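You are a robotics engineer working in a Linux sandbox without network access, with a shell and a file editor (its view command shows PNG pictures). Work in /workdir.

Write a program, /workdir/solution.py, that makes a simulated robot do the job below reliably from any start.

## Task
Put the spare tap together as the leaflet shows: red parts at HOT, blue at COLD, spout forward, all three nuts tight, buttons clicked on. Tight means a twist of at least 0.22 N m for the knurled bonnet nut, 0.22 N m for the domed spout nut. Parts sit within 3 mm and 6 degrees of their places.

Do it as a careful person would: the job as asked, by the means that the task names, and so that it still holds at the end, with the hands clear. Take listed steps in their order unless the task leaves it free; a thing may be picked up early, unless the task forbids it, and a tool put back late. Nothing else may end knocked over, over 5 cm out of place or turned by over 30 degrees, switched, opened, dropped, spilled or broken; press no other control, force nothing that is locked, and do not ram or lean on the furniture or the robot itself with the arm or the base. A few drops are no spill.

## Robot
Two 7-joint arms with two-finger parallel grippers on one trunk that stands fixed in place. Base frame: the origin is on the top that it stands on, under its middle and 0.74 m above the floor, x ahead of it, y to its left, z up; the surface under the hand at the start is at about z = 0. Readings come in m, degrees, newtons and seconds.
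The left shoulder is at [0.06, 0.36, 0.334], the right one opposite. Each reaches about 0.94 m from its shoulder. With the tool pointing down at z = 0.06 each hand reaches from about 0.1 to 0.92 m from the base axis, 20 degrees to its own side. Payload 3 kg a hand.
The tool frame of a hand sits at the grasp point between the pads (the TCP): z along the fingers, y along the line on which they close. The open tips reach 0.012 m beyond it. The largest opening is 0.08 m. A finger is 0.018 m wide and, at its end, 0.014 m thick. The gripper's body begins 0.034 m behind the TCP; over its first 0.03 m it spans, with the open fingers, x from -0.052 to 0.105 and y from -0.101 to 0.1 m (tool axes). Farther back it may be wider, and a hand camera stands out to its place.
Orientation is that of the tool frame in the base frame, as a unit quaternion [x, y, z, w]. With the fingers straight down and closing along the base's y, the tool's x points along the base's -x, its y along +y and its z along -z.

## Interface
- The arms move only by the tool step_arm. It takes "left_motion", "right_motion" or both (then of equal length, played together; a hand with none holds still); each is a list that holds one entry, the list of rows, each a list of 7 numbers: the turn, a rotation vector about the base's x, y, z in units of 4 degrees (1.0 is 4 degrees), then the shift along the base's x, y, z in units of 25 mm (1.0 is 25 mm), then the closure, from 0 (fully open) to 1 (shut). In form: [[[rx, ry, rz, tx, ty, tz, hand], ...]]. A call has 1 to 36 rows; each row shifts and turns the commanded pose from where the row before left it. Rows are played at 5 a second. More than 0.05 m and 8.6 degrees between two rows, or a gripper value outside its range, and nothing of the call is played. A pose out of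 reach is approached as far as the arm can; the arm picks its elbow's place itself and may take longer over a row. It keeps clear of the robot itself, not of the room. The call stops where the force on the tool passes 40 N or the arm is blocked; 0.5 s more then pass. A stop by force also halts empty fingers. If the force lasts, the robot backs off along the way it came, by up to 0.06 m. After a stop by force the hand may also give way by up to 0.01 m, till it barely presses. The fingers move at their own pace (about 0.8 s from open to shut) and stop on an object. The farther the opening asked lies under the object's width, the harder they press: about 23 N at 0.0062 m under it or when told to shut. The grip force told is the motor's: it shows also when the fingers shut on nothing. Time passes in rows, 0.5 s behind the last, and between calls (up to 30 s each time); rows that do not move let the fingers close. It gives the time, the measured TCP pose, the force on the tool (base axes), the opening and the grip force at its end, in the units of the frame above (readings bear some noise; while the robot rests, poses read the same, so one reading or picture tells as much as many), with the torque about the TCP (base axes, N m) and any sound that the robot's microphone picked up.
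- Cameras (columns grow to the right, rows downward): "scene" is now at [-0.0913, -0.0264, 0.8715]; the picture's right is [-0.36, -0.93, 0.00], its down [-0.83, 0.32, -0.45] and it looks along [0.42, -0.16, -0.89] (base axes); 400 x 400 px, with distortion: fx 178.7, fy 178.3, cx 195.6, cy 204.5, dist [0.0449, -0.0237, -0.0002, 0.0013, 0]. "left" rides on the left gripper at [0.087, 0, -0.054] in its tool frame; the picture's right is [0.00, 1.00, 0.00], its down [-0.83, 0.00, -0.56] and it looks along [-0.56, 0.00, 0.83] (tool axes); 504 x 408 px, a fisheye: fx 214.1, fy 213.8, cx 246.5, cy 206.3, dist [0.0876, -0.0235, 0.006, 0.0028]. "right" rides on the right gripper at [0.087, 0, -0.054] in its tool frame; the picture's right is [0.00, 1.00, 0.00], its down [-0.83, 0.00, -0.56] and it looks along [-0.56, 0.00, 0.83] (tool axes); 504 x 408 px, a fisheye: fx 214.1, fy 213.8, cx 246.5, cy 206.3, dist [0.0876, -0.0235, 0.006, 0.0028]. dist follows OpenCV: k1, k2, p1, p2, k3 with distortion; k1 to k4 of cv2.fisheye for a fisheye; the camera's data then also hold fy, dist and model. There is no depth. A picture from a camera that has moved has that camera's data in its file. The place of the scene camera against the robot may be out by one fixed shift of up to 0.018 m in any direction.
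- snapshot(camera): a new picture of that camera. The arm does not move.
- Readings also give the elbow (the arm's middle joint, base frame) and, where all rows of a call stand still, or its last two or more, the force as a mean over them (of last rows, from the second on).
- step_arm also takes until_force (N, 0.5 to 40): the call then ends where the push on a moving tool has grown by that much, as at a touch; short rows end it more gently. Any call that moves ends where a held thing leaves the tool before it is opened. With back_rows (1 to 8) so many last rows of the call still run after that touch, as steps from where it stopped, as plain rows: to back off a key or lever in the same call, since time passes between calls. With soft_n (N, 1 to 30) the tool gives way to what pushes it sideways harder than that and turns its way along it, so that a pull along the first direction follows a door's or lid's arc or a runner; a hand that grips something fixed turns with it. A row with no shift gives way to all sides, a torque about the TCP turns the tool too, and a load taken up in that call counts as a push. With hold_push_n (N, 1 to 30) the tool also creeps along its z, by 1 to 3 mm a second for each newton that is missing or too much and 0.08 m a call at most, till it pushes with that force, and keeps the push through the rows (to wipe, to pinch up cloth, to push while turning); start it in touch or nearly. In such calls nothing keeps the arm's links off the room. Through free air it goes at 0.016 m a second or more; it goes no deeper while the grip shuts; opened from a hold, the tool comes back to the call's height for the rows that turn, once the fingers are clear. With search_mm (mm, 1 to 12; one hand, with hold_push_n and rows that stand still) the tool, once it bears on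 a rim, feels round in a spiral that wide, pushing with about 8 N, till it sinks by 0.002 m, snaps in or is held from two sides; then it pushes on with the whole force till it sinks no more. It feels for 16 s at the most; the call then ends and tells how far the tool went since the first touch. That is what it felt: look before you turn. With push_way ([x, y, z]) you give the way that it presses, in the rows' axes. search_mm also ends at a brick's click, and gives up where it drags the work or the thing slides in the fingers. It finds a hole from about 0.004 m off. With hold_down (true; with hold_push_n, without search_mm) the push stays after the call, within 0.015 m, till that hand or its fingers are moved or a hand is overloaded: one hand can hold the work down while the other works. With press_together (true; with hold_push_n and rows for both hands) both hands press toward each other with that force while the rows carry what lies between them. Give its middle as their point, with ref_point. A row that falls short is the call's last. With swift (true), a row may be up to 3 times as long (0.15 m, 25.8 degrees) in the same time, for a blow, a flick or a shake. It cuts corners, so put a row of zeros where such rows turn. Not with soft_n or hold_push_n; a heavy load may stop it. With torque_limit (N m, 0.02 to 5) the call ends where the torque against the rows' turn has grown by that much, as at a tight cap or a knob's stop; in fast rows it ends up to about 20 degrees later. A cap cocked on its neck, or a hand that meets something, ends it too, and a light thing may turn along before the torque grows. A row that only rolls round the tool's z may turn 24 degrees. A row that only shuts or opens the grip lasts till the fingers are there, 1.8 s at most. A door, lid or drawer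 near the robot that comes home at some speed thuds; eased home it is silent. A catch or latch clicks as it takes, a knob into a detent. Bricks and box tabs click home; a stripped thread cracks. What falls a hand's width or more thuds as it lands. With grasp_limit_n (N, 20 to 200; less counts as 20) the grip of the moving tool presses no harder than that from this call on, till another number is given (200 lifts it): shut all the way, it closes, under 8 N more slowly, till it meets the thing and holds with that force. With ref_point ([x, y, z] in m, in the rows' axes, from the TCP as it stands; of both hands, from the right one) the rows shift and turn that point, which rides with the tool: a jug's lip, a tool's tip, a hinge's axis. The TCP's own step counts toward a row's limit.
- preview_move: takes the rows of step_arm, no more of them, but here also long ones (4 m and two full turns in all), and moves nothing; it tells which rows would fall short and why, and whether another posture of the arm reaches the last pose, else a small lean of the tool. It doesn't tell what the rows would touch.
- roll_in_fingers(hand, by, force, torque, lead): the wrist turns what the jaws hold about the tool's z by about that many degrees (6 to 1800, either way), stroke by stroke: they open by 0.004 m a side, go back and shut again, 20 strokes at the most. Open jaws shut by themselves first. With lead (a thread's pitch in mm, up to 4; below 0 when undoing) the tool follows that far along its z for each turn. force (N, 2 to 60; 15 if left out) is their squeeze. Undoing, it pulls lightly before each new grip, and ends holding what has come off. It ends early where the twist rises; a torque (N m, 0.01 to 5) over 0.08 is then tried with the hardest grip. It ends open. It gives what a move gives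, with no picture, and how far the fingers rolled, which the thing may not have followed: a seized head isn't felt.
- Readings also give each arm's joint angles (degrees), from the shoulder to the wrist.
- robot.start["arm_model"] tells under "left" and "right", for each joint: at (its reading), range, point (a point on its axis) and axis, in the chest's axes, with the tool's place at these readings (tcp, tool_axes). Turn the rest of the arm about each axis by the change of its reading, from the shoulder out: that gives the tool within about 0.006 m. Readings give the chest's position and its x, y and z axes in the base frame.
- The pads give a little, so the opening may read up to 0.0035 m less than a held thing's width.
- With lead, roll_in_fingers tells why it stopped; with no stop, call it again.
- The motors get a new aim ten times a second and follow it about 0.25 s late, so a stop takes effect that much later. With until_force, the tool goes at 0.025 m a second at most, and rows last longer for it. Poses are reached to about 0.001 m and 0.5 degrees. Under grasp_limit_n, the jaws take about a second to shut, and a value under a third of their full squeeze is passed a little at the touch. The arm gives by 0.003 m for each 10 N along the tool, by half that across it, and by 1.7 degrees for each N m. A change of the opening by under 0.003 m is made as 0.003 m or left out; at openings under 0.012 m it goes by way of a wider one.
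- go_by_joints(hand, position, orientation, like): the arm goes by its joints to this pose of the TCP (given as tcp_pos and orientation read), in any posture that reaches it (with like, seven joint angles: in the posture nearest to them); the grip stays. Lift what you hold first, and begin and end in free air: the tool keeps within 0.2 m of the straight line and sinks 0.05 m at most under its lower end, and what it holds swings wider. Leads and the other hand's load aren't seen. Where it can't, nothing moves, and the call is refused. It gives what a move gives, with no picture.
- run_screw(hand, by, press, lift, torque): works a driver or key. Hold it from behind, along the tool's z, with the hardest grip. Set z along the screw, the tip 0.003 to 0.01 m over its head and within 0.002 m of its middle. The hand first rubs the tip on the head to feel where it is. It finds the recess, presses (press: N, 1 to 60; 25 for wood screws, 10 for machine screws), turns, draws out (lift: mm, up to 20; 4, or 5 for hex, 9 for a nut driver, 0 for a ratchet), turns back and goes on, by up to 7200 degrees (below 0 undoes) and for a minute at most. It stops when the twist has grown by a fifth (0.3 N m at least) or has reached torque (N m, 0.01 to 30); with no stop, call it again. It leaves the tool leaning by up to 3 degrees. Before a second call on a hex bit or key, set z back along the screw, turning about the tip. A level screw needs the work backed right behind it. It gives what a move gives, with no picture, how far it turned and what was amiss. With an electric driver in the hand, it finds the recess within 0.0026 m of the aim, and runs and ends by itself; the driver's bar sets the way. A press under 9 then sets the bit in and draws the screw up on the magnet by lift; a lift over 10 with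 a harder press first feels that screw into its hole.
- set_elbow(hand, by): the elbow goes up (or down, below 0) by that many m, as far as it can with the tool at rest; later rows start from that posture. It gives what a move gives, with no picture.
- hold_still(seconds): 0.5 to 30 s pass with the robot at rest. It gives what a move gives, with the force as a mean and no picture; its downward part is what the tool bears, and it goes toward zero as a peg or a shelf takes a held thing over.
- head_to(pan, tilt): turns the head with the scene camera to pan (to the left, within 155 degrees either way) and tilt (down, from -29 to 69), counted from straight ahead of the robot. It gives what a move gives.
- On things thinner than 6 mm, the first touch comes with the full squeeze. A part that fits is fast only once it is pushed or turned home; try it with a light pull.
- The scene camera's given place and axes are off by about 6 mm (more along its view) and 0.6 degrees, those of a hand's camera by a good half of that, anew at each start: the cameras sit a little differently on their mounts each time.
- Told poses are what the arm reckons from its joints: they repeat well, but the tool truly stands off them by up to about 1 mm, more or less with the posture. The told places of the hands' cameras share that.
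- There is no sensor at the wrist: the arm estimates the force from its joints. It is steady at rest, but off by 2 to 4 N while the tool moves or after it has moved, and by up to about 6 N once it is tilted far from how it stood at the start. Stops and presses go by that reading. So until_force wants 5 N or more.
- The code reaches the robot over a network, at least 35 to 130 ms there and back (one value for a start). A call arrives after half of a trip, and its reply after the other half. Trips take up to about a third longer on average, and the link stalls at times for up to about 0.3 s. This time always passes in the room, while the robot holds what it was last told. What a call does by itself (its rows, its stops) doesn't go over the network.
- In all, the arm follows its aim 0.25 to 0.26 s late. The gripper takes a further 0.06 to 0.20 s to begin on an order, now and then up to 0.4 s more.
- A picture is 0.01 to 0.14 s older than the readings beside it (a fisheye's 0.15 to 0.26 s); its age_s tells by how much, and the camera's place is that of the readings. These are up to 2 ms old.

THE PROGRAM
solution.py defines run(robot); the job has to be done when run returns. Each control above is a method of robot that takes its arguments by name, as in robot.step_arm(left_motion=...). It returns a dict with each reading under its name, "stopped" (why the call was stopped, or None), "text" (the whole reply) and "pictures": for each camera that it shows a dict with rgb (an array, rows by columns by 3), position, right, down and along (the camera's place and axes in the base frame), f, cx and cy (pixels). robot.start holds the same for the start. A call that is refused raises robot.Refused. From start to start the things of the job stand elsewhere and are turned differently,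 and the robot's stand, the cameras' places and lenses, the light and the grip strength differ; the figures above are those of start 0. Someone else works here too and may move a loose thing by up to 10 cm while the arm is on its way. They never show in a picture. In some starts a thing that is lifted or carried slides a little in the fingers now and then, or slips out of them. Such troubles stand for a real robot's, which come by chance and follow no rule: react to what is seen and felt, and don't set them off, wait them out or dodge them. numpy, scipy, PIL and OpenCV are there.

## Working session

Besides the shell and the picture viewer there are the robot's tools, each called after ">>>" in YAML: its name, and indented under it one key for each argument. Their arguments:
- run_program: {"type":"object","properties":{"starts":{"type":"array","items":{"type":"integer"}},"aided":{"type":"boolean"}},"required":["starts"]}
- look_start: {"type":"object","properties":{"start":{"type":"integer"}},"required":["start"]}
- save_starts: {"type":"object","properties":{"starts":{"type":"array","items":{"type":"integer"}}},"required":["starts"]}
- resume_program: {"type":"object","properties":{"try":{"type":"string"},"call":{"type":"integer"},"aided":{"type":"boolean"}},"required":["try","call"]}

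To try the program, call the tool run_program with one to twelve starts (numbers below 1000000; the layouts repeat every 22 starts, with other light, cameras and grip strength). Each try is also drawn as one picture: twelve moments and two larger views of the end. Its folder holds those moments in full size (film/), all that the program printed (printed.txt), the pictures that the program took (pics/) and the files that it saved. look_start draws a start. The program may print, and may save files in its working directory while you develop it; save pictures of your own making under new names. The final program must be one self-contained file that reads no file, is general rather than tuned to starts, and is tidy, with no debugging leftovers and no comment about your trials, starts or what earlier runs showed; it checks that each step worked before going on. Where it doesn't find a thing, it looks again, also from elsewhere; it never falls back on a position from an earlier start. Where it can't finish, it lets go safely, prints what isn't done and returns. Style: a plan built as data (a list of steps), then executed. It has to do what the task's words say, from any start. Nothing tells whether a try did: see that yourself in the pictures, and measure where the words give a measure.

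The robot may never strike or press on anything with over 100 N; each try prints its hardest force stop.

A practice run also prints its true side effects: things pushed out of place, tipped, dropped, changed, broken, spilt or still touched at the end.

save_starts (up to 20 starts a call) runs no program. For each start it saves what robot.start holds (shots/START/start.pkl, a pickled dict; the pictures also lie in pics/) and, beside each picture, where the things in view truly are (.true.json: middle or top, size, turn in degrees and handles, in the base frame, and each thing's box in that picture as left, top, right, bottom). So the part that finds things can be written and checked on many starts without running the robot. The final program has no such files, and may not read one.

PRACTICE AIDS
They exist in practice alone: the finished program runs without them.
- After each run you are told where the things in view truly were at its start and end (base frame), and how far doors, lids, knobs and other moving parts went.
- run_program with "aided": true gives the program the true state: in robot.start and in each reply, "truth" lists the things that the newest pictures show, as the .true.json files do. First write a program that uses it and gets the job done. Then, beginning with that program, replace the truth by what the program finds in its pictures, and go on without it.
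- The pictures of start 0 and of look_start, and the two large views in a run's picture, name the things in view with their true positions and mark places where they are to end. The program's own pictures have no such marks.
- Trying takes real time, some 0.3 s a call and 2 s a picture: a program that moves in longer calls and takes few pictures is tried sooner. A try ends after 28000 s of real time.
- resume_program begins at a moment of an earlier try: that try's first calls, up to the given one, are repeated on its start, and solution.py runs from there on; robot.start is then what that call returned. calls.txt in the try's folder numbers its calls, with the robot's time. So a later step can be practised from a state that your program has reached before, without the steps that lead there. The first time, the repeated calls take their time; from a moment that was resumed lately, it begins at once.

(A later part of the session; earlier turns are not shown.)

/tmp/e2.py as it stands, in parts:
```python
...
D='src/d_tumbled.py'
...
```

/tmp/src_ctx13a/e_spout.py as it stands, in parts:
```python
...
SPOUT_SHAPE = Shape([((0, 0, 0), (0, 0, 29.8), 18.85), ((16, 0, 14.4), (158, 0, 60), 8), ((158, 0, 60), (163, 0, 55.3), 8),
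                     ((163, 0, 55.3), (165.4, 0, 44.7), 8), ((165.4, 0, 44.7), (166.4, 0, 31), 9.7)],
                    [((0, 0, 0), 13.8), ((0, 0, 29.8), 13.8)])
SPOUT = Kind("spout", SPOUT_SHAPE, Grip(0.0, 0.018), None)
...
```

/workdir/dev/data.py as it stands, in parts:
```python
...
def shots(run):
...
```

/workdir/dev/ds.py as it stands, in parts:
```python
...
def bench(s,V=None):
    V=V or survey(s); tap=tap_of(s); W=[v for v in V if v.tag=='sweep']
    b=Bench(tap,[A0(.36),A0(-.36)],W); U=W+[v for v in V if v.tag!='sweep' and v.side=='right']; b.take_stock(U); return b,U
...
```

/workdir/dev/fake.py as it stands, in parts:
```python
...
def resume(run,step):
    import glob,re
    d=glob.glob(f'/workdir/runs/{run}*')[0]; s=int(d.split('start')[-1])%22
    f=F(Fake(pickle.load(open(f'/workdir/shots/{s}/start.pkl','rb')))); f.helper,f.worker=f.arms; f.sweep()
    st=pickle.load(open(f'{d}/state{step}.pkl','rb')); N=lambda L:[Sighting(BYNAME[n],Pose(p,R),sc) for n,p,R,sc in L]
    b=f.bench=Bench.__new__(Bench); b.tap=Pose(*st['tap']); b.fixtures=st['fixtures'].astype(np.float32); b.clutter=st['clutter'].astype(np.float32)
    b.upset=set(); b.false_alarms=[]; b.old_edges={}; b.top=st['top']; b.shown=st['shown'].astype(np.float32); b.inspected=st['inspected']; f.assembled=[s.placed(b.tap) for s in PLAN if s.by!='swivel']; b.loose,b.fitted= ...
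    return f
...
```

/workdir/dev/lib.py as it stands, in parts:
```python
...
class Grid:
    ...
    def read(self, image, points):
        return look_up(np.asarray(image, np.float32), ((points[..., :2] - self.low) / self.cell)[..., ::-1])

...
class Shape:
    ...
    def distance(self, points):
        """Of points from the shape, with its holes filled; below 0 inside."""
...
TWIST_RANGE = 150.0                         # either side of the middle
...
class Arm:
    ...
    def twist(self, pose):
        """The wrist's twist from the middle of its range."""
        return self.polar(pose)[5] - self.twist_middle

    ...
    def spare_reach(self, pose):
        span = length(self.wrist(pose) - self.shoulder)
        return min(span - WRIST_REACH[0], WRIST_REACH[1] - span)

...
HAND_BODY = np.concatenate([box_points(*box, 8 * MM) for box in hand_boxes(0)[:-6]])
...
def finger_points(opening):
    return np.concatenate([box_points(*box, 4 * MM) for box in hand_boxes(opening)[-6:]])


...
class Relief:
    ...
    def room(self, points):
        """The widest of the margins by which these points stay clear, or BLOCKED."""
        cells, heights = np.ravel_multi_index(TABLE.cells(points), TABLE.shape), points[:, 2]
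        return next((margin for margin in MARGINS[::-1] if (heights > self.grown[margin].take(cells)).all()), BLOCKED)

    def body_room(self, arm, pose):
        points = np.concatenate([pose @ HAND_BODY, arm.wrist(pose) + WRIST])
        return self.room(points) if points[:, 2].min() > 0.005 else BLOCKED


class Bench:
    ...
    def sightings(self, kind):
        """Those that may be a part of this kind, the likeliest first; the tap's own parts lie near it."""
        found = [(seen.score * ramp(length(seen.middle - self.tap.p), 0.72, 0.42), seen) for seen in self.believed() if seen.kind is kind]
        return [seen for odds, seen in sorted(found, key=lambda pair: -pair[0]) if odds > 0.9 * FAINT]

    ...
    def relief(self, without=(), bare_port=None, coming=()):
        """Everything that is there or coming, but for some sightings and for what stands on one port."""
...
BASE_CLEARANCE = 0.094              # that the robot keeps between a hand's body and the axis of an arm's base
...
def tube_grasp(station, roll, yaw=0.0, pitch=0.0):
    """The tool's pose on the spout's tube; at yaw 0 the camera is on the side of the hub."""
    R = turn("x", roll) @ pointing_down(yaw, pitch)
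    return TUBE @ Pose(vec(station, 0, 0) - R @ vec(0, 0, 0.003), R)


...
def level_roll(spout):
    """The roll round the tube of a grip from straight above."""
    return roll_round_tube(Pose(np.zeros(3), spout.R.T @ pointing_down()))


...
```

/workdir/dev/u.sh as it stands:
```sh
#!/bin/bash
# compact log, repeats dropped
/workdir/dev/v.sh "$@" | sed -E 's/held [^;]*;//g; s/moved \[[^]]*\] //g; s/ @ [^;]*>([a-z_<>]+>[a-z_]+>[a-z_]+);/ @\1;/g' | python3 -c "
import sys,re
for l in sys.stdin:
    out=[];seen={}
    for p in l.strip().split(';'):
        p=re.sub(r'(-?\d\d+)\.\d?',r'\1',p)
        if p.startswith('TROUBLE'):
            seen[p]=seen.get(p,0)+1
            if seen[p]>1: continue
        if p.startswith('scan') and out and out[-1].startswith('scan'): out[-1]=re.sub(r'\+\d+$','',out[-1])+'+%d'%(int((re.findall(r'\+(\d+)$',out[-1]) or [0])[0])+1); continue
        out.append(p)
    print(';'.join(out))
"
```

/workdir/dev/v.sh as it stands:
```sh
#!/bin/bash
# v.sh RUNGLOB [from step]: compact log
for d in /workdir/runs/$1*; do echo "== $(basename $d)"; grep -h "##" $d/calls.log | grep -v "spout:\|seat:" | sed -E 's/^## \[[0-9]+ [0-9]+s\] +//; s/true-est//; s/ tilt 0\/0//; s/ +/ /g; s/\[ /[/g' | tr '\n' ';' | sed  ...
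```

View /tmp/a.png

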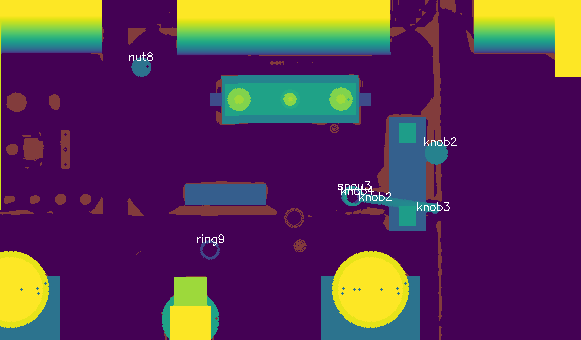

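```bash
cd /workdir/dev; export OMP_NUM_THREADS=1 OPENBLAS_NUM_THREADS=1; cat ../src/e_spout.py | head -40; cat > t81.py <<'E'
from fake import *
f=resume('051_start79',12)
sp=f.bench.sightings(SPOUT)[0]
rel=f.bench.relief(without=[sp]); arm=f.arms[1]; level=level_roll(sp.pose)
out=[]
for st,lean,yaw,pitch in itertools.product(np.arange(.03,.16,.01),range(-45,46,5),(0,180),range(-30,55,10)):
    g=tube_grasp(st,level+lean,yaw,pitch); P=sp.pose@g
    if arm.spare_reach(P)<0 or abs(arm.twist(P))>TWIST_RANGE: continue
    base=np.hypot(*((P@HAND_BODY)[:,:2]-arm.shoulder[:2]).T).min()
    out.append((st,lean,yaw,pitch,arm.spare_reach(P),base,rel.body_room(arm,P),rel.room(P@finger_points(SPOUT.grip.width+.006)),SPOUT_SHAPE.distance(g@HAND_BODY[::3]).min(),(P@HAND_BODY)[:,2].min()))
o=np.array(out); print(len(o),(o[:,5]>BASE_CLEARANCE).sum(),(o[:,6]>-1).sum(),(o[:,7]>-1).sum(),(o[:,8]>.004).sum())
ok=(o[:,5]>BASE_CLEARANCE)&(o[:,6]>-1)&(o[:,7]>-1)&(o[:,8]>.002)
np.set_printoptions(precision=3,suppress=True); print(o[ok][:40])
E
python t81.py
```

```text
# ---------------------------------------------------------------- finding the spout

SPOUT_SHAPE = Shape([((0, 0, 0), (0, 0, 29.8), 18.85), ((16, 0, 14.4), (158, 0, 60), 8), ((158, 0, 60), (163, 0, 55.3), 8),
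                     ((163, 0, 55.3), (165.4, 0, 44.7), 8), ((165.4, 0, 44.7), (166.4, 0, 31), 9.7)],
                    [((0, 0, 0), 13.8), ((0, 0, 29.8), 13.8)])
SPOUT = Kind("spout", SPOUT_SHAPE, Grip(0.0, 0.018), None)
SPOUT_AT_REST = turn("y", 11.5)     # upright on a table, on its hub and its nozzle
TUBE_ROOT, TUBE_END = SPOUT_SHAPE.pieces[1][:2]
TUBE_WAY = unit(TUBE_END - TUBE_ROOT)
TUBE = Pose(TUBE_ROOT, turn("y", -np.degrees(np.arcsin(TUBE_WAY[2]))))     # x along the tube, z over it
HUB_TOP = Shape.turned([(28.3, 29.8, 18.85)], [(29.8, 14.9), (28.3, 13.6)])
HUB_FOOT = Shape.turned([(0.9, 1.0, 13.6)])     # the opening, as it shows through the bore


def stripes(views, grid, known, count):
    """Pale stripes as wide as the spout's tube, each as (middle, direction)."""
    best, headings = np.zeros(grid.shape), np.zeros(grid.shape)
    for z in (0.015, 0.03, 0.045, 0.06):
        pale = fuse(views, grid, z, lambda layer: whiteness(layer.rgb) - 4, screened=False)[0]
        for heading in range(0, 180, 6):
            turned = Turned(grid, heading)
            tone = turned.of(pale)
            ridge = turned.strip(tone, (0.025, 0.005)) - np.maximum(*(turned.strip(tone, (0.025, 0.003), (0, side)) for side in (-0.0131, 0.0131)))
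            score = turned.back(np.minimum(*(turned.strip(ridge, (0, 0), (end, 0)) for end in (-0.025, 0.025))))
            headings, best = np.where(score > best, heading, headings), np.maximum(score, best)
    for _, xy in grid.peaks(best * ~known, 0.04, 0.05)[:count]:
        yield vec(*xy, 0), turn("z", headings[grid.cells(xy)])[:, 0]


def tube_in_space(views, middle, way):
    """Two points on the axis of the tube whose stripe was seen here."""
    stations, aside, heights = np.linspace(-0.04, 0.04, 9), np.arange(-0.018, 0.019, 1.5 * MM), np.arange(0.006, 0.08, 3 * MM)
    s, l, z = np.meshgrid(stations, aside, heights, indexing="ij")
    points = middle + s[..., None] * way + l[..., None] * cross(UP, way) + z[..., None] * UP
    score = np.zeros(s.shape)
    for view in views:
        normal = unit(cross(way, points - view.pose.p))
        rgb, shown = view.colours(points + np.multiply.outer(vec(-10, 10, -5.5, -2, 2, 5.5) * MM, normal))
        tone = whiteness(rgb)
        score += shown.all(0) * np.clip(tone[2:].mean(0) - tone[:2].mean(0), -0.2, 0.8)
1329 1186 72 234 881
[[  0.13  -15.      0.     30.      0.008   0.118  -0.002  -0.002   0.018   0.024]
 [  0.13  -15.    180.    -30.      0.008   0.118  -0.002  -0.002   0.015   0.021]
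 [  0.13  -10.      0.     40.      0.021   0.12    0.002  -0.002   0.015   0.026]
 [  0.13  -10.      0.     50.      0.049   0.125   0.002  -0.002   0.013   0.018]
 [  0.13   -5.      0.     40.      0.011   0.117   0.005  -0.002   0.015   0.031]
 [  0.13   -5.      0.     50.      0.041   0.122   0.005  -0.002   0.013   0.019]
 [  0.13    0.      0.     40.      0.002   0.114   0.01   -0.002   0.015   0.033]
 [  0.13    0.      0.     50.      0.034   0.12    0.005  -0.002   0.013   0.02 ]
 [  0.13    5.      0.     50.      0.027   0.118   0.01   -0.002   0.013   0.019]
 [  0.14  -15.      0.     30.      0.014   0.125   0.002   0.002   0.02    0.025]
 [  0.14  -15.      0.     40.      0.038   0.13    0.002   0.002   0.019   0.018]
 [  0.14  -15.      0.     50.      0.065   0.135   0.002   0.002   0.019   0.011]
 [  0.14  -15.    180.    -30.      0.014   0.125   0.002   0.002   0.02    0.022]
 [  0.14  -10.      0.     30.      0.001   0.121   0.005   0.002   0.02    0.034]
 [  0.14  -10.      0.     40.      0.027   0.127   0.005   0.002   0.019   0.027]
 [  0.14  -10.      0.     50.      0.056   0.132   0.005   0.002   0.019   0.018]
 [  0.14  -10.    180.    -30.      0.001   0.121   0.005   0.002   0.02    0.023]
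 [  0.14   -5.      0.     40.      0.017   0.124   0.01    0.005   0.019   0.032]
 [  0.14   -5.      0.     50.      0.048   0.13    0.01    0.002   0.019   0.02 ]
 [  0.14    0.      0.     40.      0.008   0.122   0.01    0.002   0.02    0.033]
 [  0.14    0.      0.     50.      0.041   0.128   0.01    0.002   0.019   0.021]
 [  0.14    5.      0.     40.      0.      0.12    0.01    0.      0.02    0.032]
 [  0.14    5.      0.     50.      0.034   0.126   0.01    0.      0.019   0.02 ]
 [  0.14   10.      0.     50.      0.029   0.126   0.01    0.      0.019   0.018]
 [  0.14   15.      0.     50.      0.025   0.125   0.01    0.      0.019   0.011]
 [  0.15  -20.      0.     20.      0.013   0.131   0.      0.005   0.024   0.022]
 [  0.15  -20.      0.     30.      0.033   0.136   0.      0.005   0.025   0.016]
 [  0.15  -20.      0.     40.      0.056   0.141   0.002   0.005   0.025   0.01 ]
 [  0.15  -20.    180.    -30.      0.033   0.136   0.      0.005   0.023   0.016]
 [  0.15  -20.    180.    -20.      0.013   0.131   0.      0.005   0.025   0.022]
 [  0.15  -15.      0.     30.      0.02    0.132   0.005   0.005   0.024   0.025]
 [  0.15  -15.      0.     40.      0.045   0.138   0.005   0.005   0.025   0.019]
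 [  0.15  -15.      0.     50.      0.072   0.143   0.005   0.005   0.024   0.012]
 [  0.15  -15.    180.    -30.      0.02    0.132   0.005   0.005   0.024   0.023]
 [  0.15  -10.      0.     30.      0.007   0.129   0.01    0.005   0.024   0.034]
 [  0.15  -10.      0.     40.      0.034   0.134   0.01    0.005   0.025   0.028]
 [  0.15  -10.      0.     50.      0.063   0.14    0.01    0.005   0.024   0.019]
 [  0.15  -10.    180.    -30.      0.007   0.129   0.01    0.005   0.025   0.024]
 [  0.15   -5.      0.     40.      0.024   0.132   0.01    0.005   0.025   0.033]
 [  0.15   -5.      0.     50.      0.055   0.138   0.01    0.005   0.024   0.02 ]]
```

```bash
cd /workdir; for s in 79 81 77; do echo == $s; grep -n "stopped" runs/051_start$s/calls.log | grep -v "until_force\|torque_limit" | cut -c1-250; grep -n "40 N\|passed" runs/051_start$s/calls.log | cut -c1-250; done;  grep -n "STEP 1 " -A26 runs/051_start81/calls.log | grep -v "snapshot\|rz0 dz0.0\|preview" | cut -c1-230 | head -50
```

```text
== 79
451:473 754 lower r 8 rz0 dz-10.9 c1.00 {'until_force': np.float64(6.0)} [ 440.8 -301.2   74.7] F [-0.4 -1.1  0.6] Tz0.03 op14.5 gf17 ['stopped in row 8 (right hand): the force on the tool passed '] 
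== 81
165:173 281 lower r 2 rz0 dz0.0 c1.00 {'hold_push_n': 8, 'search_mm': 4, 'push_way': [0, 0, -1]} [388.4 -50.1  77.2] F [2.  0.9 1.7] Tz-0.13 op14.0 gf18 ['stopped in row 2 (right hand): the force on the tool passed '] 
913:856 1274 lower r 2 rz0 dz0.0 c1.00 {'hold_push_n': 8, 'search_mm': 4, 'push_way': [0, 0, -1]} [ 390.2 -149.   102. ] F [-0.2  0.8  3.7] Tz-0.14 op37.1 gf42 ['stopped in row 2 (right hand): it sank and bears again, or i'] 
165:173 281 lower r 2 rz0 dz0.0 c1.00 {'hold_push_n': 8, 'search_mm': 4, 'push_way': [0, 0, -1]} [388.4 -50.1  77.2] F [2.  0.9 1.7] Tz-0.13 op14.0 gf18 ['stopped in row 2 (right hand): the force on the tool passed '] 
== 77
154:170 266 hand_over r 36 rz8 dz291.2 c1.00  [ 270.1 -545.2  177.1] F [ 1.6 -0.6 -1.4] Tz-0.01 op0.0 gf20 ['heard: thud', 'stopped in row 5 (right hand): the held thing left the tool;'] 
155:## [170 266s] TROUBLE the right arm was stopped: stopped in row 5 (right hand): the held thing left the tool; th @ move_aside>set_aside>right_the_spout>hand_over>try_go>follow
464:509 839 lower r 2 rz0 dz0.0 c1.00 {'hold_push_n': 8, 'search_mm': 4, 'push_way': [0, 0, -1]} [ 436.7 -297.7   77. ] F [ 0.6 -0.4  0.3] Tz-0.01 op14.3 gf16 ['stopped in row 2 (right hand): it sank and bears again, or i'] 
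598:631 982 set_aside l 13 rz0 dz-0.0 c1.00  [ 343.1 -189.    96.4] F [0.  0.9 1. ] Tz-0.03 op0.0 gf20 ['stopped in row 13 (left hand): the held thing left the tool;'] 
599:## [631 982s] TROUBLE the left arm was stopped: stopped in row 13 (left hand): the held thing left the tool; the @ carry_out>fetch>set_aside>try_go>follow
1253:1322 2188 lower r 2 rz0 dz0.0 c1.00 {'hold_push_n': 8, 'search_mm': 4, 'push_way': [0, 0, -1]} [ 439.8 -296.7  102.5] F [-0.1 -1.1  0.2] Tz0.07 op44.0 gf27 ['stopped in row 2 (right hand): it sank and bears again, or i'] 
377:## [418 689s]   passed left station 124.0 roll 93
394:## [437 731s]   passed right station 39.0 roll -7
1772:1817 2834 screw r 23 rz-271 dz-1.1 c1.00 {'torque_limit': 0.35} [ 440.2 -399.8  114.2] F [ 1.  -0.1 -1.1] Tz0.14 op37.5 gf28 ['stopped in row 8 (right hand): the force on the tool passed '] 
173:## [177 285s] STEP 1 rubber seat at COLD
174-179 291 come_down r 19 rz27 dz-67.3 c0.66  [347.9 314.2  60.1] F [ 1.5  0.4 -1.8] Tz0.02 op27.9 gf0  
177-## [181 292s]   close rubber seat [348.3 313.8] right lean15 0.84 moved [ 0.  -0.1] true-est [ 0.6 -0.7  0. ] tilt 0/0
179-183 296 come_down r 10 rz0 dz-40.0 c0.66 {'until_force': 8} [349.1 314.3  32.7] F [ 1.1  1.5 -1.2] Tz-0.06 op27.9 gf0 ['stopped in row 9 (right hand): the force on the tool changed'] 
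180-## [183 296s] TROUBLE the hand met something over the rubber seat @ carry_out>fetch>take>come_down
183-186 300  r 6 rz0 dz50.0 c0.66  [348.  314.2  82.6] F [ 0.5  0.7 -1.3] Tz-0.06 op27.9 gf0  
184-188 308  r 36 rz-127 dz250.0 c0.66  [ 333.  -593.1  332.4] F [1.6 1.  0.7] Tz-0.15 op27.9 gf0  
185-189 310  r 7 rz-23 dz27.3 c0.66  [ 239.2 -671.1  359.6] F [ 3.   0.1 -0.2] Tz-0.15 op27.9 gf0  
186:## [189 310s] STEP 1 rubber seat at COLD
187-191 315 come_down l 18 rz29 dz-300.6 c0.66  [349.  313.5  60.3] F [ 0.3 -2.8  0.9] Tz0.02 op27.2 gf0  
188-192 set_elbow {'hand': 'left', 'by': 0.3} []
189-193 set_elbow {'hand': 'left', 'by': 0.3} []
192-## [195 318s]   close rubber seat [348.4 313.7] left lean15 0.84 moved [ 1.2 -1.1] true-est [-0.6  0.4  0. ] tilt 0/0
193-196 319 come_down l 2 rz-0 dz-0.4 c0.66  [349.4 313.4  59.7] F [-0.5 -1.6  0.2] Tz0.03 op27.2 gf0  
194-197 321 come_down l 10 rz0 dz-40.0 c0.66 {'until_force': 8} [349.7 312.5  31.7] F [-1.6  0.3  2.8] Tz-0.02 op27.2 gf0 ['stopped in row 9 (left hand): the force on the tool changed '] 
195-## [197 321s] TROUBLE the hand met something over the rubber seat @ carry_out>fetch>take>come_down
197-199 324  l 6 rz0 dz50.0 c0.66  [354.5 312.6  81.5] F [-1.6 -3.1  0.4] Tz-0.09 op27.2 gf0  
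199-202 330  l 18 rz-29 dz278.3 c0.66  [239.7 671.5 360.5] F [-2.8 -2.2 -0.1] Tz0.06 op27.2 gf0  
200:## [202 330s] STEP 1 rubber seat at COLD
201-204 350 come_down r 36 rz174 dz-175.1 c0.66  [289.1 175.9 185. ] F [ 0.2  1.  -0.6] Tz0.00 op27.9 gf0  
202-205 353 come_down r 10 rz0 dz-125.1 c0.66  [349.9 312.9  60.5] F [ 0.2  2.  -1.4] Tz-0.06 op27.9 gf0  
205-## [207 354s]   close rubber seat [349.6 312.6] right lean15 0.84 moved [-1.6  0.3] true-est [1.  0.1 0. ] tilt 0/0
207-209 358 come_down r 10 rz0 dz-40.0 c0.73 {'until_force': 8} [349.  313.7  34.9] F [0.6 0.6 1.9] Tz-0.07 op21.1 gf0 ['stopped in row 9 (right hand): the force on the tool changed'] 
208-## [209 358s] TROUBLE the hand met something over the rubber seat @ carry_out>fetch>take>come_down
211-212 362  r 6 rz0 dz50.0 c0.73  [347.8 313.5  84.8] F [ 2.1  1.8 -1.3] Tz-0.04 op21.1 gf0  
212-214 370  r 36 rz-132 dz232.8 c0.73  [ 374.2 -536.8  317.2] F [-0.4  1.4 -0.1] Tz-0.10 op21.1 gf0  
213-215 373  r 10 rz-42 dz42.3 c0.73  [ 240.3 -671.2  358.5] F [-0.2 -0.4  0.6] Tz-0.06 op21.1 gf0  
214:## [215 373s] STEP 1 rubber seat at COLD
215-217 391 come_down r 36 rz120 dz-248.6 c0.66  [346.4 309.9 109.9] F [2.2 0.7 0.4] Tz-0.06 op27.9 gf0  
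216-218 393 come_down r 3 rz0 dz-50.0 c0.66  [346.2 309.7  60.8] F [ 1.4 -0.4 -0.2] Tz-0.06 op27.9 gf0  
217-219 set_elbow {'hand': 'right', 'by': 0.3} []
218-220 set_elbow {'hand': 'right', 'by': 0.3} []
221-## [222 396s]   close rubber seat [348.  312.9] right lean15 0.84 moved [0.8 1.7] true-est [ 0.3 -1.6  0. ] tilt 0/0
222-223 398 come_down r 2 rz0 dz-0.3 c0.73  [347.1 311.6  59.8] F [ 2.3 -0.5 -1.5] Tz-0.02 op21.1 gf0  
223-224 401 come_down r 11 rz0 dz-40.0 c0.73 {'until_force': 8} [347.3 311.4  19.9] F [ 1.3 -0.1  1.7] Tz-0.04 op21.1 gf0  
224-## [224 401s]   c9  
228-228 405 take r 2 rz0 dz4.0 c1.00  [347.2 311.5  24.3] F [ 1.1 -0.1  0.6] Tz-0.08 op14.3 gf18  
229-229 406 take r 5 rz0 dz36.0 c1.00  [346.8 311.8  60.2] F [ 2.3 -0.1 -0.2] Tz-0.19 op14.3 gf18  
232-## [231 407s]    held true-est [ 0.3 -1.6 -0. ] tilt 0/0 op14.3
233-233 415 come_over r 32 rz3 dz49.4 c1.00  [ 389.  -254.9  110.4] F [ 0.5  0.5 -0.3] Tz-0.07 op14.3 gf18  
234-235 417 sight_port r 6 rz0 dz20.0 c1.00  [ 433.9 -164.4  130.1] F [1.4 1.7 1.1] Tz-0.06 op14.3 gf18  
237-## [237 417s]    held true-est [-1.2 -1.6  1.6] tilt 0/0 op14.3
238-238 419 sight_port r 6 rz0 dz-20.0 c1.00  [ 389.4 -254.4  110.3] F [ 1.6  1.  -0.3] Tz-0.10 op14.3 gf17  
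```

```bash
cd /workdir; for s in 72 77; do echo == $s; dev/u.sh 051_start$s | cut -c1-1100 | grep -i "trouble\|shove\|aside\|tap\|:0\."; done
```

```text
== 72
tap [439 -149 0. ] 0.01 [array([0.5, 3.8, -4.5, 2.6, -1.1, -6.7]), array([2.3, 4.4, 4.5, 3.3, 8.1, -3.7])];scan [391 -313 4.6];
0 rubber seat at HOT;close bearing ring [258 -224 ] right lean20 0.98 [0.2 0.3 0. ];set aside bearing ring [424 -508 0.];close rubber seat [302 -171] right lean0 0.91 [-0.9 -0.4 0. ];port [0.5 -0.2];foot -0.0 [0.8 0.8 0.8] ;done [-0.4 0.1 0. ];
2 red cartridge at HOT;close red cartridge [160 -213] right lean40 0.94 [0.5 -1.5 0. ];c9 unsuited;set aside red cartridge [328 52 0. ];close red cartridge [328 52] right lean0 0.95 [-0.6 0.4 0. ];port [0.5 -0.3];foot -0.5 [1.3 1.1 -0.5] ;done [-0.4 0.1 0. ];
5 bonnet nut at COLD;close bonnet nut [355 132] right lean0 0.92 [-0.6 -0.4 0. ];port [0. 0.];foot 0.4 [1.2 0. 2.1] ;TROUBLE the bonnet nut at COLD does not come tight @ carry_out>finish>screw;
10 diverter on the post;close diverter [119 37] right lean40 0.79 [-0.7 -0.6 0. ];c10 unsuited;set aside diverter [264 116 0.];close diverter [264 116] right lean0 0.86 [0.3 -0.6 0. ];port [0. 0.3];foot 0.0 [0. -0.2 0.3] ;done [0. -0.5 0. ];
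12 spout on the post;close spout [328 -514] right lean22 0.44 [-1.2 -1.2 -0.4] tilt 14/14 yaw -180/178;c10 unsuited;scan [376 -588 21];set aside spout [337 -656 4.3];close spout [337 -656] right lean10 0.91 [0. -0.1 -0.5] tilt 11/11 yaw 150/149;foot 0.0 [2.1 -1.3 -1.2];
15 domed nut on the post;close domed nut [458 76] right lean0 0.83 [-0.4 0. -0. ];TROUBLE the right arm was stopped: stopped in row 5 (right hand): the  th @take>move>follow;scan [458 76 51];traced domed nut [458 76 40] [(0.91, array([438, 73, 10]), False)] truly [(array([438, 73, 13]), 0)] ;
== 77
tap [439 -399 0. ] 0.08 [array([2. , 2.4, -3.3, -1.1, -1.1, 8.7]), array([1. , -1.3, -1.7, 0.4, 7.3, -1.4])];scan [342 -373 15 ]+4;close spout [327 -539] right lean25 0.94 [1.3 -1.2 1.3] tilt 168/167 yaw 96/-83;c11 unsuited;TROUBLE the right arm was stopped: stopped in row 5 (right hand): the  th @hand_over>try_go>follow;scan [248 -547 173];traced spout [327 -539 188] [(1.27, array([271, -557, 17]), False)] truly [(array([265, -557, 16]), 163)] ;examined knob 0.51 [341 -373 15 ] -> None;scan [498 -518 0.]+1;examined knob 0.51 [425 -353 72] -> None;examined knob 0.57 [325 -306 15 ] -> 0.55 [-0.2 -0.7 0. ];scan [271 -556 17]+3;close spout [349 -560] right lean9 1.13 [1. -1.1 1. ] tilt 163/162 yaw 90/-88;c10 unsuited;passed left station 124 roll 93;passed right station 39 roll -7;scan [376 -60 24];set aside spout [297 -59 2.9];scan [271 -556 17];
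2 red cartridge at HOT;close red cartridge [155 -241] right lean40 0.89 [0.2 0.6 0. ];c13 unsuited;set aside red cartridge [344 -188 0.];close red cartridge [344 -188] right lean0 0.95 [-0.3 -0.2 0. ];port [0.6 -0.4];foot -0.1 [1.8 1. 0.3] ;done [0.9 -0.6 0. ];
3 blue cartridge at COLD;close blue cartridge [131 -187] left lean15 0.95 [-1.6 0.9 0. ];c9 unsuited;TROUBLE the left arm was stopped: stopped in row 13 (left hand): the  the @set_aside>try_go>follow;scan [343 -188 62];traced blue cartridge [343 -188 40 ] [(0.84, array([289, -191, 10]), True)] truly [(array([283, -188, 9.]), 100)] ;
3 blue cartridge at COLD;examined blue cartridge 0.84 [289 -190 10] -> 0.67 [1. 0.5 -0.3] tilt 100/100;close blue cartridge [310 -195] left lean0 0.71 [-0.1 0.7 -0.3] tilt 100/100;c20 SHOVE unsuited;scan [226 -153 10];examined blue cartridge 0.84 [228 -171 10] -> 0.86 [0.5 0.5 0.7] tilt 100/100;close blue cartridge [243 -154] left lean15 0.70 [-0.7 2. 0.7] tilt 100/100;c29 SHOVE unsuited;scan [266 -108 10];examined blue cartridge 0.79 [262 -120 10] -> 0.80 [-0.4 -0.3 -0.3] tilt 100/100;close blue cartridge [279 -106] right lean0 0.77 [-0.3 -0.4 -0.3] tilt 100/100;c13 SHOVE unsuited;scan [289 -111 10];examined blue cartridge 0.80 [282 -109 10] -> 0.64 [0.3 -0.1 -0.3] tilt 100/100;close blue cartridge [297 -93] right lean0 0.71 [0. -0.3 -0.3] tilt 100/100;c18 SHOVE unsuited;scan [307 -94 10];examined blue cartridge 0.53 [289 -112 10] -> 0.72 [-0.2 0.2 -0.3] tilt 100/100;close blue cartridge [306 -99] right lean15 0.66 [0.6 -0. -0.3] tilt 100/100;c12 SHOVE unsuited;scan [268 -91 10];examined blue cartridge 0.75 [265 -94 10] -> 0.81 [0.4 0.6 0.7] tilt 100/100;close blue cartridge [274 -7
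6 knob at HOT;examined knob 0.90 [536 -94 15 ] -> 0.73 [0.2 -1.4 0. ];close knob [535 -94] right lean10 0.78 [-0. -1.8 0. ];port [0. 0.];TROUBLE the knob at HOT does not go in @ carry_out>lower;set aside knob [345 -170 0. ];
11 bearing ring on the post;close bearing ring [189 -463] right lean40 0.98 [-0. -0.6 0. ];c10 unsuited;set aside bearing ring [328 -172 0.];close bearing ring [328 -172] right lean0 0.97 [0.1 0.4 0. ];port [0.9 -0.7];foot 0.0 [0.8 -0.7 -1.4] ;done [-0.6 -0.2 -0. ];
```

```bash
cd /workdir; dev/u.sh 051_start77 | grep "^3 \|^6 " | cut -c1000-3000; echo; grep -n "STEP 5 " -A110 runs/051_start72/calls.log | grep "torque_limit\|##" | cut -c1-200 | sed 's/stopped in row/row/; s/(right hand): the//' | head -36; grep -h "passed" runs/051_start{79,81,77}/calls.txt | cut -c1-400 | head
```

```text
ined blue cartridge 0.75 [265 -94 10] -> 0.81 [0.4 0.6 0.7] tilt 100/100;close blue cartridge [274 -73] right lean15 0.77 [0.6 0.6 0.7] tilt 100/100;c17 SHOVE unsuited;scan [231 -58 10];examined blue cartridge 0.83 [238 -86 10] -> 0.79 [-0.7 0.4 -0.3] tilt 100/100;close blue cartridge [235 -64] left lean21 0.52 [-0.7 0.8 -0.3] tilt 100/100;c17 unsuited;set aside blue cartridge [349 -124 1.6];examined blue cartridge 0.79 [344 -124 23] -> 0.89 [0.5 0.3 0. ];close blue cartridge [348 -124] right lean0 0.93 [0.6 0.2 0. ];port [-0.2 -0.2];foot 0.3 [-0.1 -0.6 0. ] ;done [0.3 0.2 0. ];



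398:## [388 529s] STEP 5 bonnet nut at COLD
408-## [399 539s]   close bonnet nut [355.2 132.9] right lean0 0.92 moved [ 0.3 -0.5] true-est [-0.6 -0.4  0. ] tilt 0/0
418-## [408 549s]    held true-est [-0.6  0.6 -0. ] tilt 0/0 op34.0
423-## [414 556s]    held true-est [-0.5 -0.5 -0.6] tilt 0/0 op34.0
427-## [417 558s]    held true-est [ 0.  -0.2 -0.6] tilt 0/0 op34.0
428-## [417 558s]   port [0. 0.]
432-## [420 569s]   foot 0.4 [1.2 0.  2.1] 
433-421 573 screw r 19 rz-217 dz-0.9 c1.00 {'torque_limit': 0.35} [ 440.2 -252.    76.7] F [ 5.5  0.3 -4.1] Tz0.12 op34.0 gf20  
439-427 585 screw r 23 rz-270 dz-1.1 c1.00 {'torque_limit': 0.35} [ 440.4 -252.2   75.3] F [ 5.5  1.9 -0.2] Tz0.12 op34.0 gf20  
445-433 598 screw r 23 rz-269 dz-1.1 c1.00 {'torque_limit': 0.35} [ 440.2 -252.4   75. ] F [ 6.8  0.7 -1.2] Tz0.01 op33.7 gf20  
451-439 611 screw r 23 rz-270 dz-1.1 c1.00 {'torque_limit': 0.35} [ 440.2 -252.1   75.3] F [ 4.7  1.6 -1.5] Tz0.02 op33.7 gf20  
457-445 620 screw r 23 rz-270 dz-1.1 c1.00 {'torque_limit': 0.35} [ 440.4 -252.1   76. ] F [ 2.3 -0.2 -0.5] Tz0.06 op33.3 gf20 ['row 8  torque grew by the amount'] 
463-451 628 screw r 23 rz-270 dz-1.1 c1.00 {'torque_limit': 0.35} [ 440.1 -251.8   74.9] F [ 1.9 -0.9  0.5] Tz0.22 op33.7 gf20 ['row 6  torque grew by the amount'] 
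469-457 634 screw r 23 rz-270 dz-1.1 c1.00 {'torque_limit': 0.35} [ 440.2 -251.9   75. ] F [-0.3  0.   0.4] Tz0.11 op33.3 gf19 ['row 3  torque grew by the amount'] 
475-463 647 screw r 23 rz-271 dz-1.1 c1.00 {'torque_limit': 0.35} [ 440.1 -251.4   74.8] F [ 1.3 -0.3 -1.3] Tz0.38 op34.0 gf20  
481-469 659 screw r 23 rz-270 dz-1.1 c1.00 {'torque_limit': 0.35} [ 439.8 -252.4   76.1] F [ 0.4 -0.4 -0.8] Tz0.19 op33.7 gf20 ['row 14  torque grew by the amoun'] 
487-475 670 screw r 23 rz-270 dz-1.1 c1.00 {'torque_limit': 0.35} [ 439.9 -251.2   74.4] F [ 1.9  0.8 -0.4] Tz0.17 op34.0 gf20  
493-481 686 screw r 23 rz-270 dz-1.1 c1.00 {'torque_limit': 0.35} [ 440.  -251.2   75.7] F [-0.1  1.1 -0.4] Tz0.37 op33.7 gf20  
499-487 694 screw r 23 rz-270 dz-1.1 c1.00 {'torque_limit': 0.35} [ 440.  -252.    77.3] F [ 1.2  0.2 -0.4] Tz0.10 op32.2 gf20 ['row 4  torque grew by the amount'] 
505-## [492 699s] TROUBLE the bonnet nut at COLD does not come tight @ carry_out>finish>screw
514:## [501 714s] STEP 5 bonnet nut at COLD
522-510 736 screw r 23 rz-270 dz-1.1 c1.00 {'torque_limit': 0.35} [ 440.2 -252.1   74.7] F [ 1.2  0.  -0.7] Tz0.18 op33.7 gf19 ['row 11  torque grew by the amoun'] 
528-516 743 screw r 23 rz-271 dz-1.1 c1.00 {'torque_limit': 0.35} [ 440.3 -251.9   74.3] F [ 0.6 -0.3  0.3] Tz0.07 op33.3 gf19 ['row 3  torque grew by the amount'] 
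534-522 756 screw r 23 rz-270 dz-1.1 c1.00 {'torque_limit': 0.35} [ 439.9 -251.7   74.6] F [ 2.6  1.5 -1. ] Tz0.24 op33.7 gf20  
540-528 772 screw r 23 rz-271 dz-1.1 c1.00 {'torque_limit': 0.35} [ 440.3 -251.8   76. ] F [ 2.9 -0.6  0.6] Tz0.24 op33.7 gf20  
546-534 781 screw r 23 rz-270 dz-1.1 c1.00 {'torque_limit': 0.35} [ 439.8 -252.1   76.2] F [ 0.1  0.5 -1. ] Tz0.11 op33.3 gf20 ['row 4  torque grew by the amount'] 
552-540 795 screw r 23 rz-270 dz-1.1 c1.00 {'torque_limit': 0.35} [ 440.  -251.7   74.8] F [1.4 0.4 0.1] Tz0.22 op33.7 gf20  
558-546 804 screw r 23 rz-270 dz-1.1 c1.00 {'torque_limit': 0.35} [ 439.8 -251.8   76.1] F [ 0.4 -0.2  0.5] Tz0.05 op33.3 gf20 ['row 4  torque grew by the amount'] 
564-552 811 screw r 23 rz-270 dz-1.1 c1.00 {'torque_limit': 0.35} [ 439.4 -251.7   74.7] F [ 0.2 -0.2 -0.6] Tz0.39 op33.3 gf20 ['row 4  torque grew by the amount'] 
571-## [558 820s]   turned 3187
576-## [562 824s]   done true-est [ 0.  -0.2  0. ] tilt 0/0
577-## [562 824s] STEP 6 knob at HOT
587-## [573 836s]   close knob [346.8 211.6] right lean0 0.74 moved [0.6 0.2] true-est [-0.5  0.2  0. ] tilt 0/0
597-## [582 846s]    held true-est [0.5 0.2 0. ] tilt 0/0 op44.8
602-## [588 852s]    held true-est [-0.5 -0.1 -0.6] tilt 0/0 op44.8
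606-## [591 854s]    held true-est [ 0.1 -0.2  0.4] tilt 0/0 op44.8
```

```bash
cd /workdir; python - <<'E'
import glob,re
for d in sorted(glob.glob('runs/04[6-9]_*')+glob.glob('runs/05*')):
    try: L=open(d+'/calls.log').read().split('\n')
    except: continue
    out=[];cur=[];gf=[]
    for l in L:
        if 'torque_limit' in l and 'screw' in l:
            m=re.search(r'stopped in row (\d+)',l); cur.append(m.group(1) if m else '-'); gf.append(int(re.search(r'gf(\d+)',l).group(1)))
        if '  turned' in l: out.append(','.join(cur)+'=%s'%l.split()[-1]); cur=[]
    if gf: print(d[5:],'gf',sorted(gf)[len(gf)//2],' | '.join(out))
E
grep -n "passed\|passes" runs/051_start79/*.txt | cut -c1-300 | head -3; cat src/d_parts.py | sed -n 1,90p
```

```text
046_start1 gf 29 -,-,-,-,4,2=1103 | -,-,-,-,6,3,3=1145 | -,-,-,-,3,2=1109
046_start10 gf 26 -,-,-,-,3,3=1113 | -,-,-,-,8,3,3=1145 | -,-,-,-,3,3,3=1147
046_start11 gf 34 -,-,-,-,7,4,12,-,2,2=1515 | -,-,-,20,7,3,9,2,2=1214 | -,-,-,-,3,2=1113
046_start12 gf 29 -,-,-,-,3,3,3=1117
046_start2 gf 26 -,-,-,-,3,-,2,2=1382 | -,-,-,-,4,2=1113 | -,-,-,-,4,7,4,2=1196
046_start7 gf 26 -,-,-,-,3,-,2,4=1390 | -,-,-,-,6,4,4=1148 | -,-,-,-,2,3=1097
047_start12 gf 29 -,-,-,-,7,2,3=1117
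048_start25 gf 25 -,-,18,-,9,6,13,4,3=1327 | -,19,-,-,13,2,3=1116 | -,-,-,-,3,4=1112
048_start26 gf 28 -,-,-,-,3,3=1114 | -,-,-,-,6,3,2=1114 | -,-,-,-,13,4,9,2,2=1334
048_start27 gf 25 -,-,-,-,3,3=1113 | -,-,-,23,-,3,3=1411
048_start28 gf 22 -,-,-,-,17,-,7,7,5,2=1689 | -,-,-,-,8,3,2=1121
048_start37 gf 27 -,-,-,-,3,3=1107 | -,-,-,-,3,3=1119
050_start27 gf 25 -,-,-,-,3,5=1132 | -,-,-,-,2,-,22,2,2=1620 | -,-,-,-,2,5=1130
050_start34 gf 29 -,-,-,-,3,3=1102 | -,-,-,-,7,3,3=1134 | -,-,-,-,3,3=1115
050_start38 gf 30 -,-,-,-,3,3=1121 | -,-,-,-,2,3=1110 | -,-,-,-,15,2,3=1265
050_start39 gf 26 -,-,-,-,5,2=1115 | -,-,-,-,3,3=1120 | -,-,-,-,4,-,20,22,2,2=1830
050_start41 gf 25 -,-,-,-,3,3=1112 | -,-,-,-,6,3,2=1120 | -,-,22,-,4,3=1105
051_start67 gf 31 10,-,-,18,-,2,2=1114 | 18,-,-,-,9,2,12,20,2,2=1441 | -,-,-,23,3,3=1101
051_start72 gf 20 -,-,-,-,3,3=1109 | -,-,-,-,8,6,3,-,14,-,-,4,11,3,-,-,4,-,4,4=3187 | -,-,-,-,3,3=1117
051_start76 gf 27 -,-,-,-,4,5=1152 | -,-,-,-,6,5,3=1153 | -,-,-,-,3,4=1111
051_start77 gf 28 -,-,-,-,13,3,3=1192 | -,-,-,-,10,2,2=1170 | -,-,-,-,3,8,2,2=1190
051_start79 gf 31 -,-,-,-,4,2=1109 | -,-,-,-,6,2,2=1104
051_start81 gf 29 -,-,-,-,3,-,6,2,3=1448 | -,-,-,-,3,6,3,3=1198 | -,-,-,-,4,2=1105
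# ---------------------------------------------------------------- the small parts

@dataclass(frozen=True)
class Look:
    """What stands out of a part in a picture: a face, by its tone and that much contrast, and marks.

    A mark is (tone, height, band of radii, band to compare it with, contrast between the two), in mm.
    crisp is the share of the outline that edges draw in a good picture.
    """
    face: Shape
    tone: object
    contrast: float
    marks: tuple
    crisp: float = 0.28


@dataclass(frozen=True)
class Grip:
    """The fingertips' height over the part's foot, the width there, the squeeze, the most lean and the most give."""
    height: float
    width: float
    squeeze: float = 200.0
    lean: float = 30.0
    give: float = 0.0055


@dataclass(frozen=True, eq=False)
class Kind:
    name: str
    shape: Shape
    grip: Grip
    look: Look
    mouth: float = 0.0      # the radius of the opening under a part that has a right way up, in mm
    lies: tuple = (90,)     # the tilts at which it rests on its side

    @property
    def height(self):
        """At the axis that it stands or turns on."""
        return self.shape.skin[np.linalg.norm(self.shape.skin[:, :2], axis=1) < 0.02, 2].max()

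    @property
    def radius(self):
        return max(radius for _, _, radius in self.shape.pieces)


@dataclass(eq=False)
class Sighting:
    kind: Kind
    pose: Pose
    score: float = 1.0
    fallen: bool = False        # a small part that lies on its side or upside down
    examined: bool = True       # whether it is known which way up it is

    @property
    def width(self):
        return 2 * self.kind.radius if self.fallen else self.kind.grip.width

    @property
    def skin(self):
        return self.pose @ self.kind.shape.skin

    @property
    def core(self):
        """Some points just inside the skin, which nothing touches when the part slides along a thing."""
        shape = self.kind.shape
        return self.pose @ (shape.skin - 2.5 * MM * shape.normals)[::7] + UP * 2 * MM

    @property
    def middle(self):
        return self.pose @ self.kind.shape.skin.mean(0)


def cartridge(name, colour):
    shape = Shape.turned([(0, 14, 8.5), (14, 16.5, 12.1), (16.5, 58.6, 4.4)])
    marks = (colour, 15, (0, 11), (18, 22), 0.6), (colour, 55, (0, 3), (18, 22), 0.5)
    return Kind(name, shape, Grip(0.042, 0.009), Look(shape, colour, 0.4, marks), lies=(61, 100))


def button(name, colour):
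    shape = Shape.turned([(0, 9.2, 8.6)])
    return Kind(name, shape, Grip(0.002, 0.018), Look(shape, colour, 0.4, ((colour, 7, (0, 7), (11, 14), 0.6),)), mouth=4.6)


SEAT = Kind("rubber seat", Shape.turned([(0, 11, 8.7)], [(11, 3.8)]), Grip(0.006, 0.0175, squeeze=20, give=0.009),
            Look(Shape.turned([(0, 11, 8.7)]), darkness, 0.3, ((darkness, 8, (3, 8), (11, 15), 0.45),)))
RED_CARTRIDGE, BLUE_CARTRIDGE = cartridge("red cartridge", red), cartridge("blue cartridge", blue)
BONNET_NUT = Kind("bonnet nut", Shape.turned([(0, 15, 16.8)], [(15, 6.7)]), Grip(0.009, 0.035, lean=0),
                  Look(Shape.turned([(14.5, 15, 16.8)], [(15, 6.7)]), whiteness, 0.3,
                       ((whiteness, 15, (9, 15), (20, 24), 0.45), (whiteness, 15, (8, 11), (0, 4), 0.7))), mouth=13.4)
KNOB = Kind("knob", Shape.turned([(0, 5, 20.4), (5, 29.4, 22.4)], [(31.9, 4.4)]), Grip(0.014, 0.046),
```

```bash
cd /workdir/dev; export OMP_NUM_THREADS=1; cat > t82.py <<'E'
import pickle,glob,numpy as np,re
def load(d):
    out=[]
    with open(d+'/shots.pkl','rb') as f:
        while True:
            try: c=pickle.load(f); c.pop('rgb'); out.append(c)
            except EOFError: return out
for d in sorted(glob.glob('/workdir/runs/05[01]*')):
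    S=load(d); line=[]
    gf=[int(x) for x in re.findall(r'torque_limit.*gf(\d+)',open(d+'/calls.log').read())]
    for step,key in ((4,'bonnet'),(5,'bonnet'),(15,'domed')):
        pre=[c for c in S if c['step']==step and c['held'] and c['tag'] in('sight_port',)]
        if not pre: continue
        c=pre[-1]; T=[t for t in c['truth'] if key in t['name']]
        if not T: continue
        t0=min(T,key=lambda t:np.linalg.norm(np.array(t['centre'])-c['p']))
        post=[t for e in S if e['n']>c['n'] and not (e['held'] and e['step']==step) for t in e['truth'] if key in t['name'] and np.linalg.norm(np.array(t['centre'][:2])-t0['centre'][:2])<.02]
        if post: line.append('%.0f'%((t0['yaw']-post[-1]['yaw'])%360))
    print(d[-11:],'gf',int(np.median(gf)) if gf else None,line)
E
python t82.py
```

```text
050_start27 gf 25 ['13', '16', '13']
050_start34 gf 29 ['16', '16', '15']
050_start38 gf 30 ['16', '17', '182']
050_start39 gf 25 ['15', '16', '16']
050_start41 gf 25 ['14', '15', '14']
050_start57 gf None []
051_start67 gf 31 ['17', '18', '19']
051_start72 gf 20 ['13', '18', '13']
051_start76 gf 27 ['15', '15', '10']
051_start77 gf 28 ['14', '14', '16']
051_start79 gf 31 ['16', '16']
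051_start81 gf 29 ['18', '16', '16']
```

```bash
cd /workdir; for d in runs/05[01]*; do echo -n "$d: "; python - $d <<'E'
import sys,re,collections,numpy as np
L=open(sys.argv[1]+'/calls.log').read().split('\n'); D=collections.defaultdict(list)
for i,l in enumerate(L):
    m=re.search(r"grasp_limit_n': (\d+)",l)
    if m:
        n=re.search(r'op([\d.]+) gf(\d+)',L[i+1])
        if n: D[m.group(1),float(n.group(1))>30].append(int(n.group(2)))
print({k:(min(v),int(np.median(v)),max(v)) for k,v in D.items()})
E
done; grep -n "STEP 5 " -A110 runs/051_start72/calls.log | sed -n 72,84p | cut -c1-190
```

```text
runs/050_start27: {('20', False): (16, 20, 24), ('200', False): (25, 25, 25), ('200', True): (24, 25, 26), ('32', True): (24, 25, 26)}
runs/050_start34: {('200', False): (28, 29, 30), ('200', True): (29, 29, 29), ('20', False): (16, 16, 17), ('32', True): (28, 29, 29)}
runs/050_start38: {('200', True): (29, 30, 30), ('20', False): (16, 16, 17), ('200', False): (30, 30, 30), ('32', True): (29, 30, 31)}
runs/050_start39: {('200', False): (43, 44, 44), ('200', True): (44, 44, 44), ('20', False): (18, 18, 19), ('32', True): (25, 26, 29)}
runs/050_start41: {('20', False): (17, 17, 18), ('200', False): (42, 43, 43), ('200', True): (42, 43, 44), ('32', True): (25, 26, 28)}
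runs/050_start57: {('200', True): (21, 21, 21), ('20', False): (21, 21, 21)}
runs/051_start67: {('200', True): (41, 41, 41), ('20', False): (18, 18, 18), ('200', False): (40, 41, 41), ('32', True): (28, 31, 33)}
runs/051_start72: {('200', True): (20, 20, 20), ('20', False): (20, 20, 20), ('200', False): (20, 20, 20), ('32', True): (20, 20, 21)}
runs/051_start76: {('200', False): (27, 27, 28), ('20', False): (14, 15, 16), ('200', True): (26, 27, 27), ('32', True): (26, 27, 27)}
runs/051_start77: {('200', False): (28, 28, 29), ('20', False): (16, 17, 18), ('200', True): (27, 28, 29), ('32', True): (27, 28, 29)}
runs/051_start79: {('200', False): (31, 31, 32), ('200', True): (30, 31, 31), ('20', False): (17, 17, 17), ('32', True): (31, 31, 32)}
runs/051_start81: {('200', True): (41, 42, 42), ('20', False): (17, 18, 19), ('200', False): (42, 42, 42), ('32', True): (28, 29, 30)}
469-457 634 screw r 23 rz-270 dz-1.1 c1.00 {'torque_limit': 0.35} [ 440.2 -251.9   75. ] F [-0.3  0.   0.4] Tz0.11 op33.3 gf19 ['stopped in row 3 (right hand): the torque grew by the amount'
470-458 635 screw r 1 rz0 dz0.0 c0.39  [ 440.2 -251.9   75. ] F [-0.5  0.3  0.1] Tz0.17 op49.6 gf0  
471-459 636 screw r 1 rz21 dz-0.1 c0.39  [ 440.1 -252.2   74.9] F [ 0.6 -0.1 -0.2] Tz0.11 op49.6 gf0  
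472-460 637 screw r 1 rz0 dz0.0 c0.39  [ 440.1 -252.    75. ] F [ 0.7  0.  -0.3] Tz0.12 op49.6 gf0  
473-461 638 screw r 1 rz0 dz0.0 c1.00 {'grasp_limit_n': 32} [ 440.1 -252.    75. ] F [0.7 0.  0.1] Tz0.15 op34.0 gf20  
474-462 639 screw r 2 rz0 dz0.0 c1.00  [ 440.1 -252.    75. ] F [0.9 0.1 0. ] Tz0.19 op34.0 gf20  
475-463 647 screw r 23 rz-271 dz-1.1 c1.00 {'torque_limit': 0.35} [ 440.1 -251.4   74.8] F [ 1.3 -0.3 -1.3] Tz0.38 op34.0 gf20  
476-464 648 screw r 1 rz0 dz0.0 c0.39  [ 440.  -251.4   74.7] F [ 1.2 -0.6 -1.3] Tz0.14 op48.8 gf0  
477-465 651 screw r 13 rz270 dz1.1 c0.39  [ 439.8 -251.5   76.2] F [ 1.2  1.  -1.6] Tz0.03 op48.8 gf0  
478-466 652 screw r 1 rz0 dz0.0 c0.39  [ 439.8 -251.7   76.2] F [ 1.1  1.5 -1.2] Tz0.09 op48.8 gf0  
479-467 653 screw r 1 rz0 dz0.0 c1.00 {'grasp_limit_n': 32} [ 439.8 -252.1   76.1] F [ 0.9 -1.4 -1. ] Tz-0.02 op34.0 gf20  
480-468 654 screw r 2 rz0 dz0.0 c1.00  [ 439.8 -252.1   76.1] F [ 1.1 -1.3 -0.9] Tz0.05 op34.0 gf20  
481-469 659 screw r 23 rz-270 dz-1.1 c1.00 {'torque_limit': 0.35} [ 439.8 -252.4   76.1] F [ 0.4 -0.4 -0.8] Tz0.19 op33.7 gf20 ['stopped in row 14 (right hand): the torque grew by the amoun'
```

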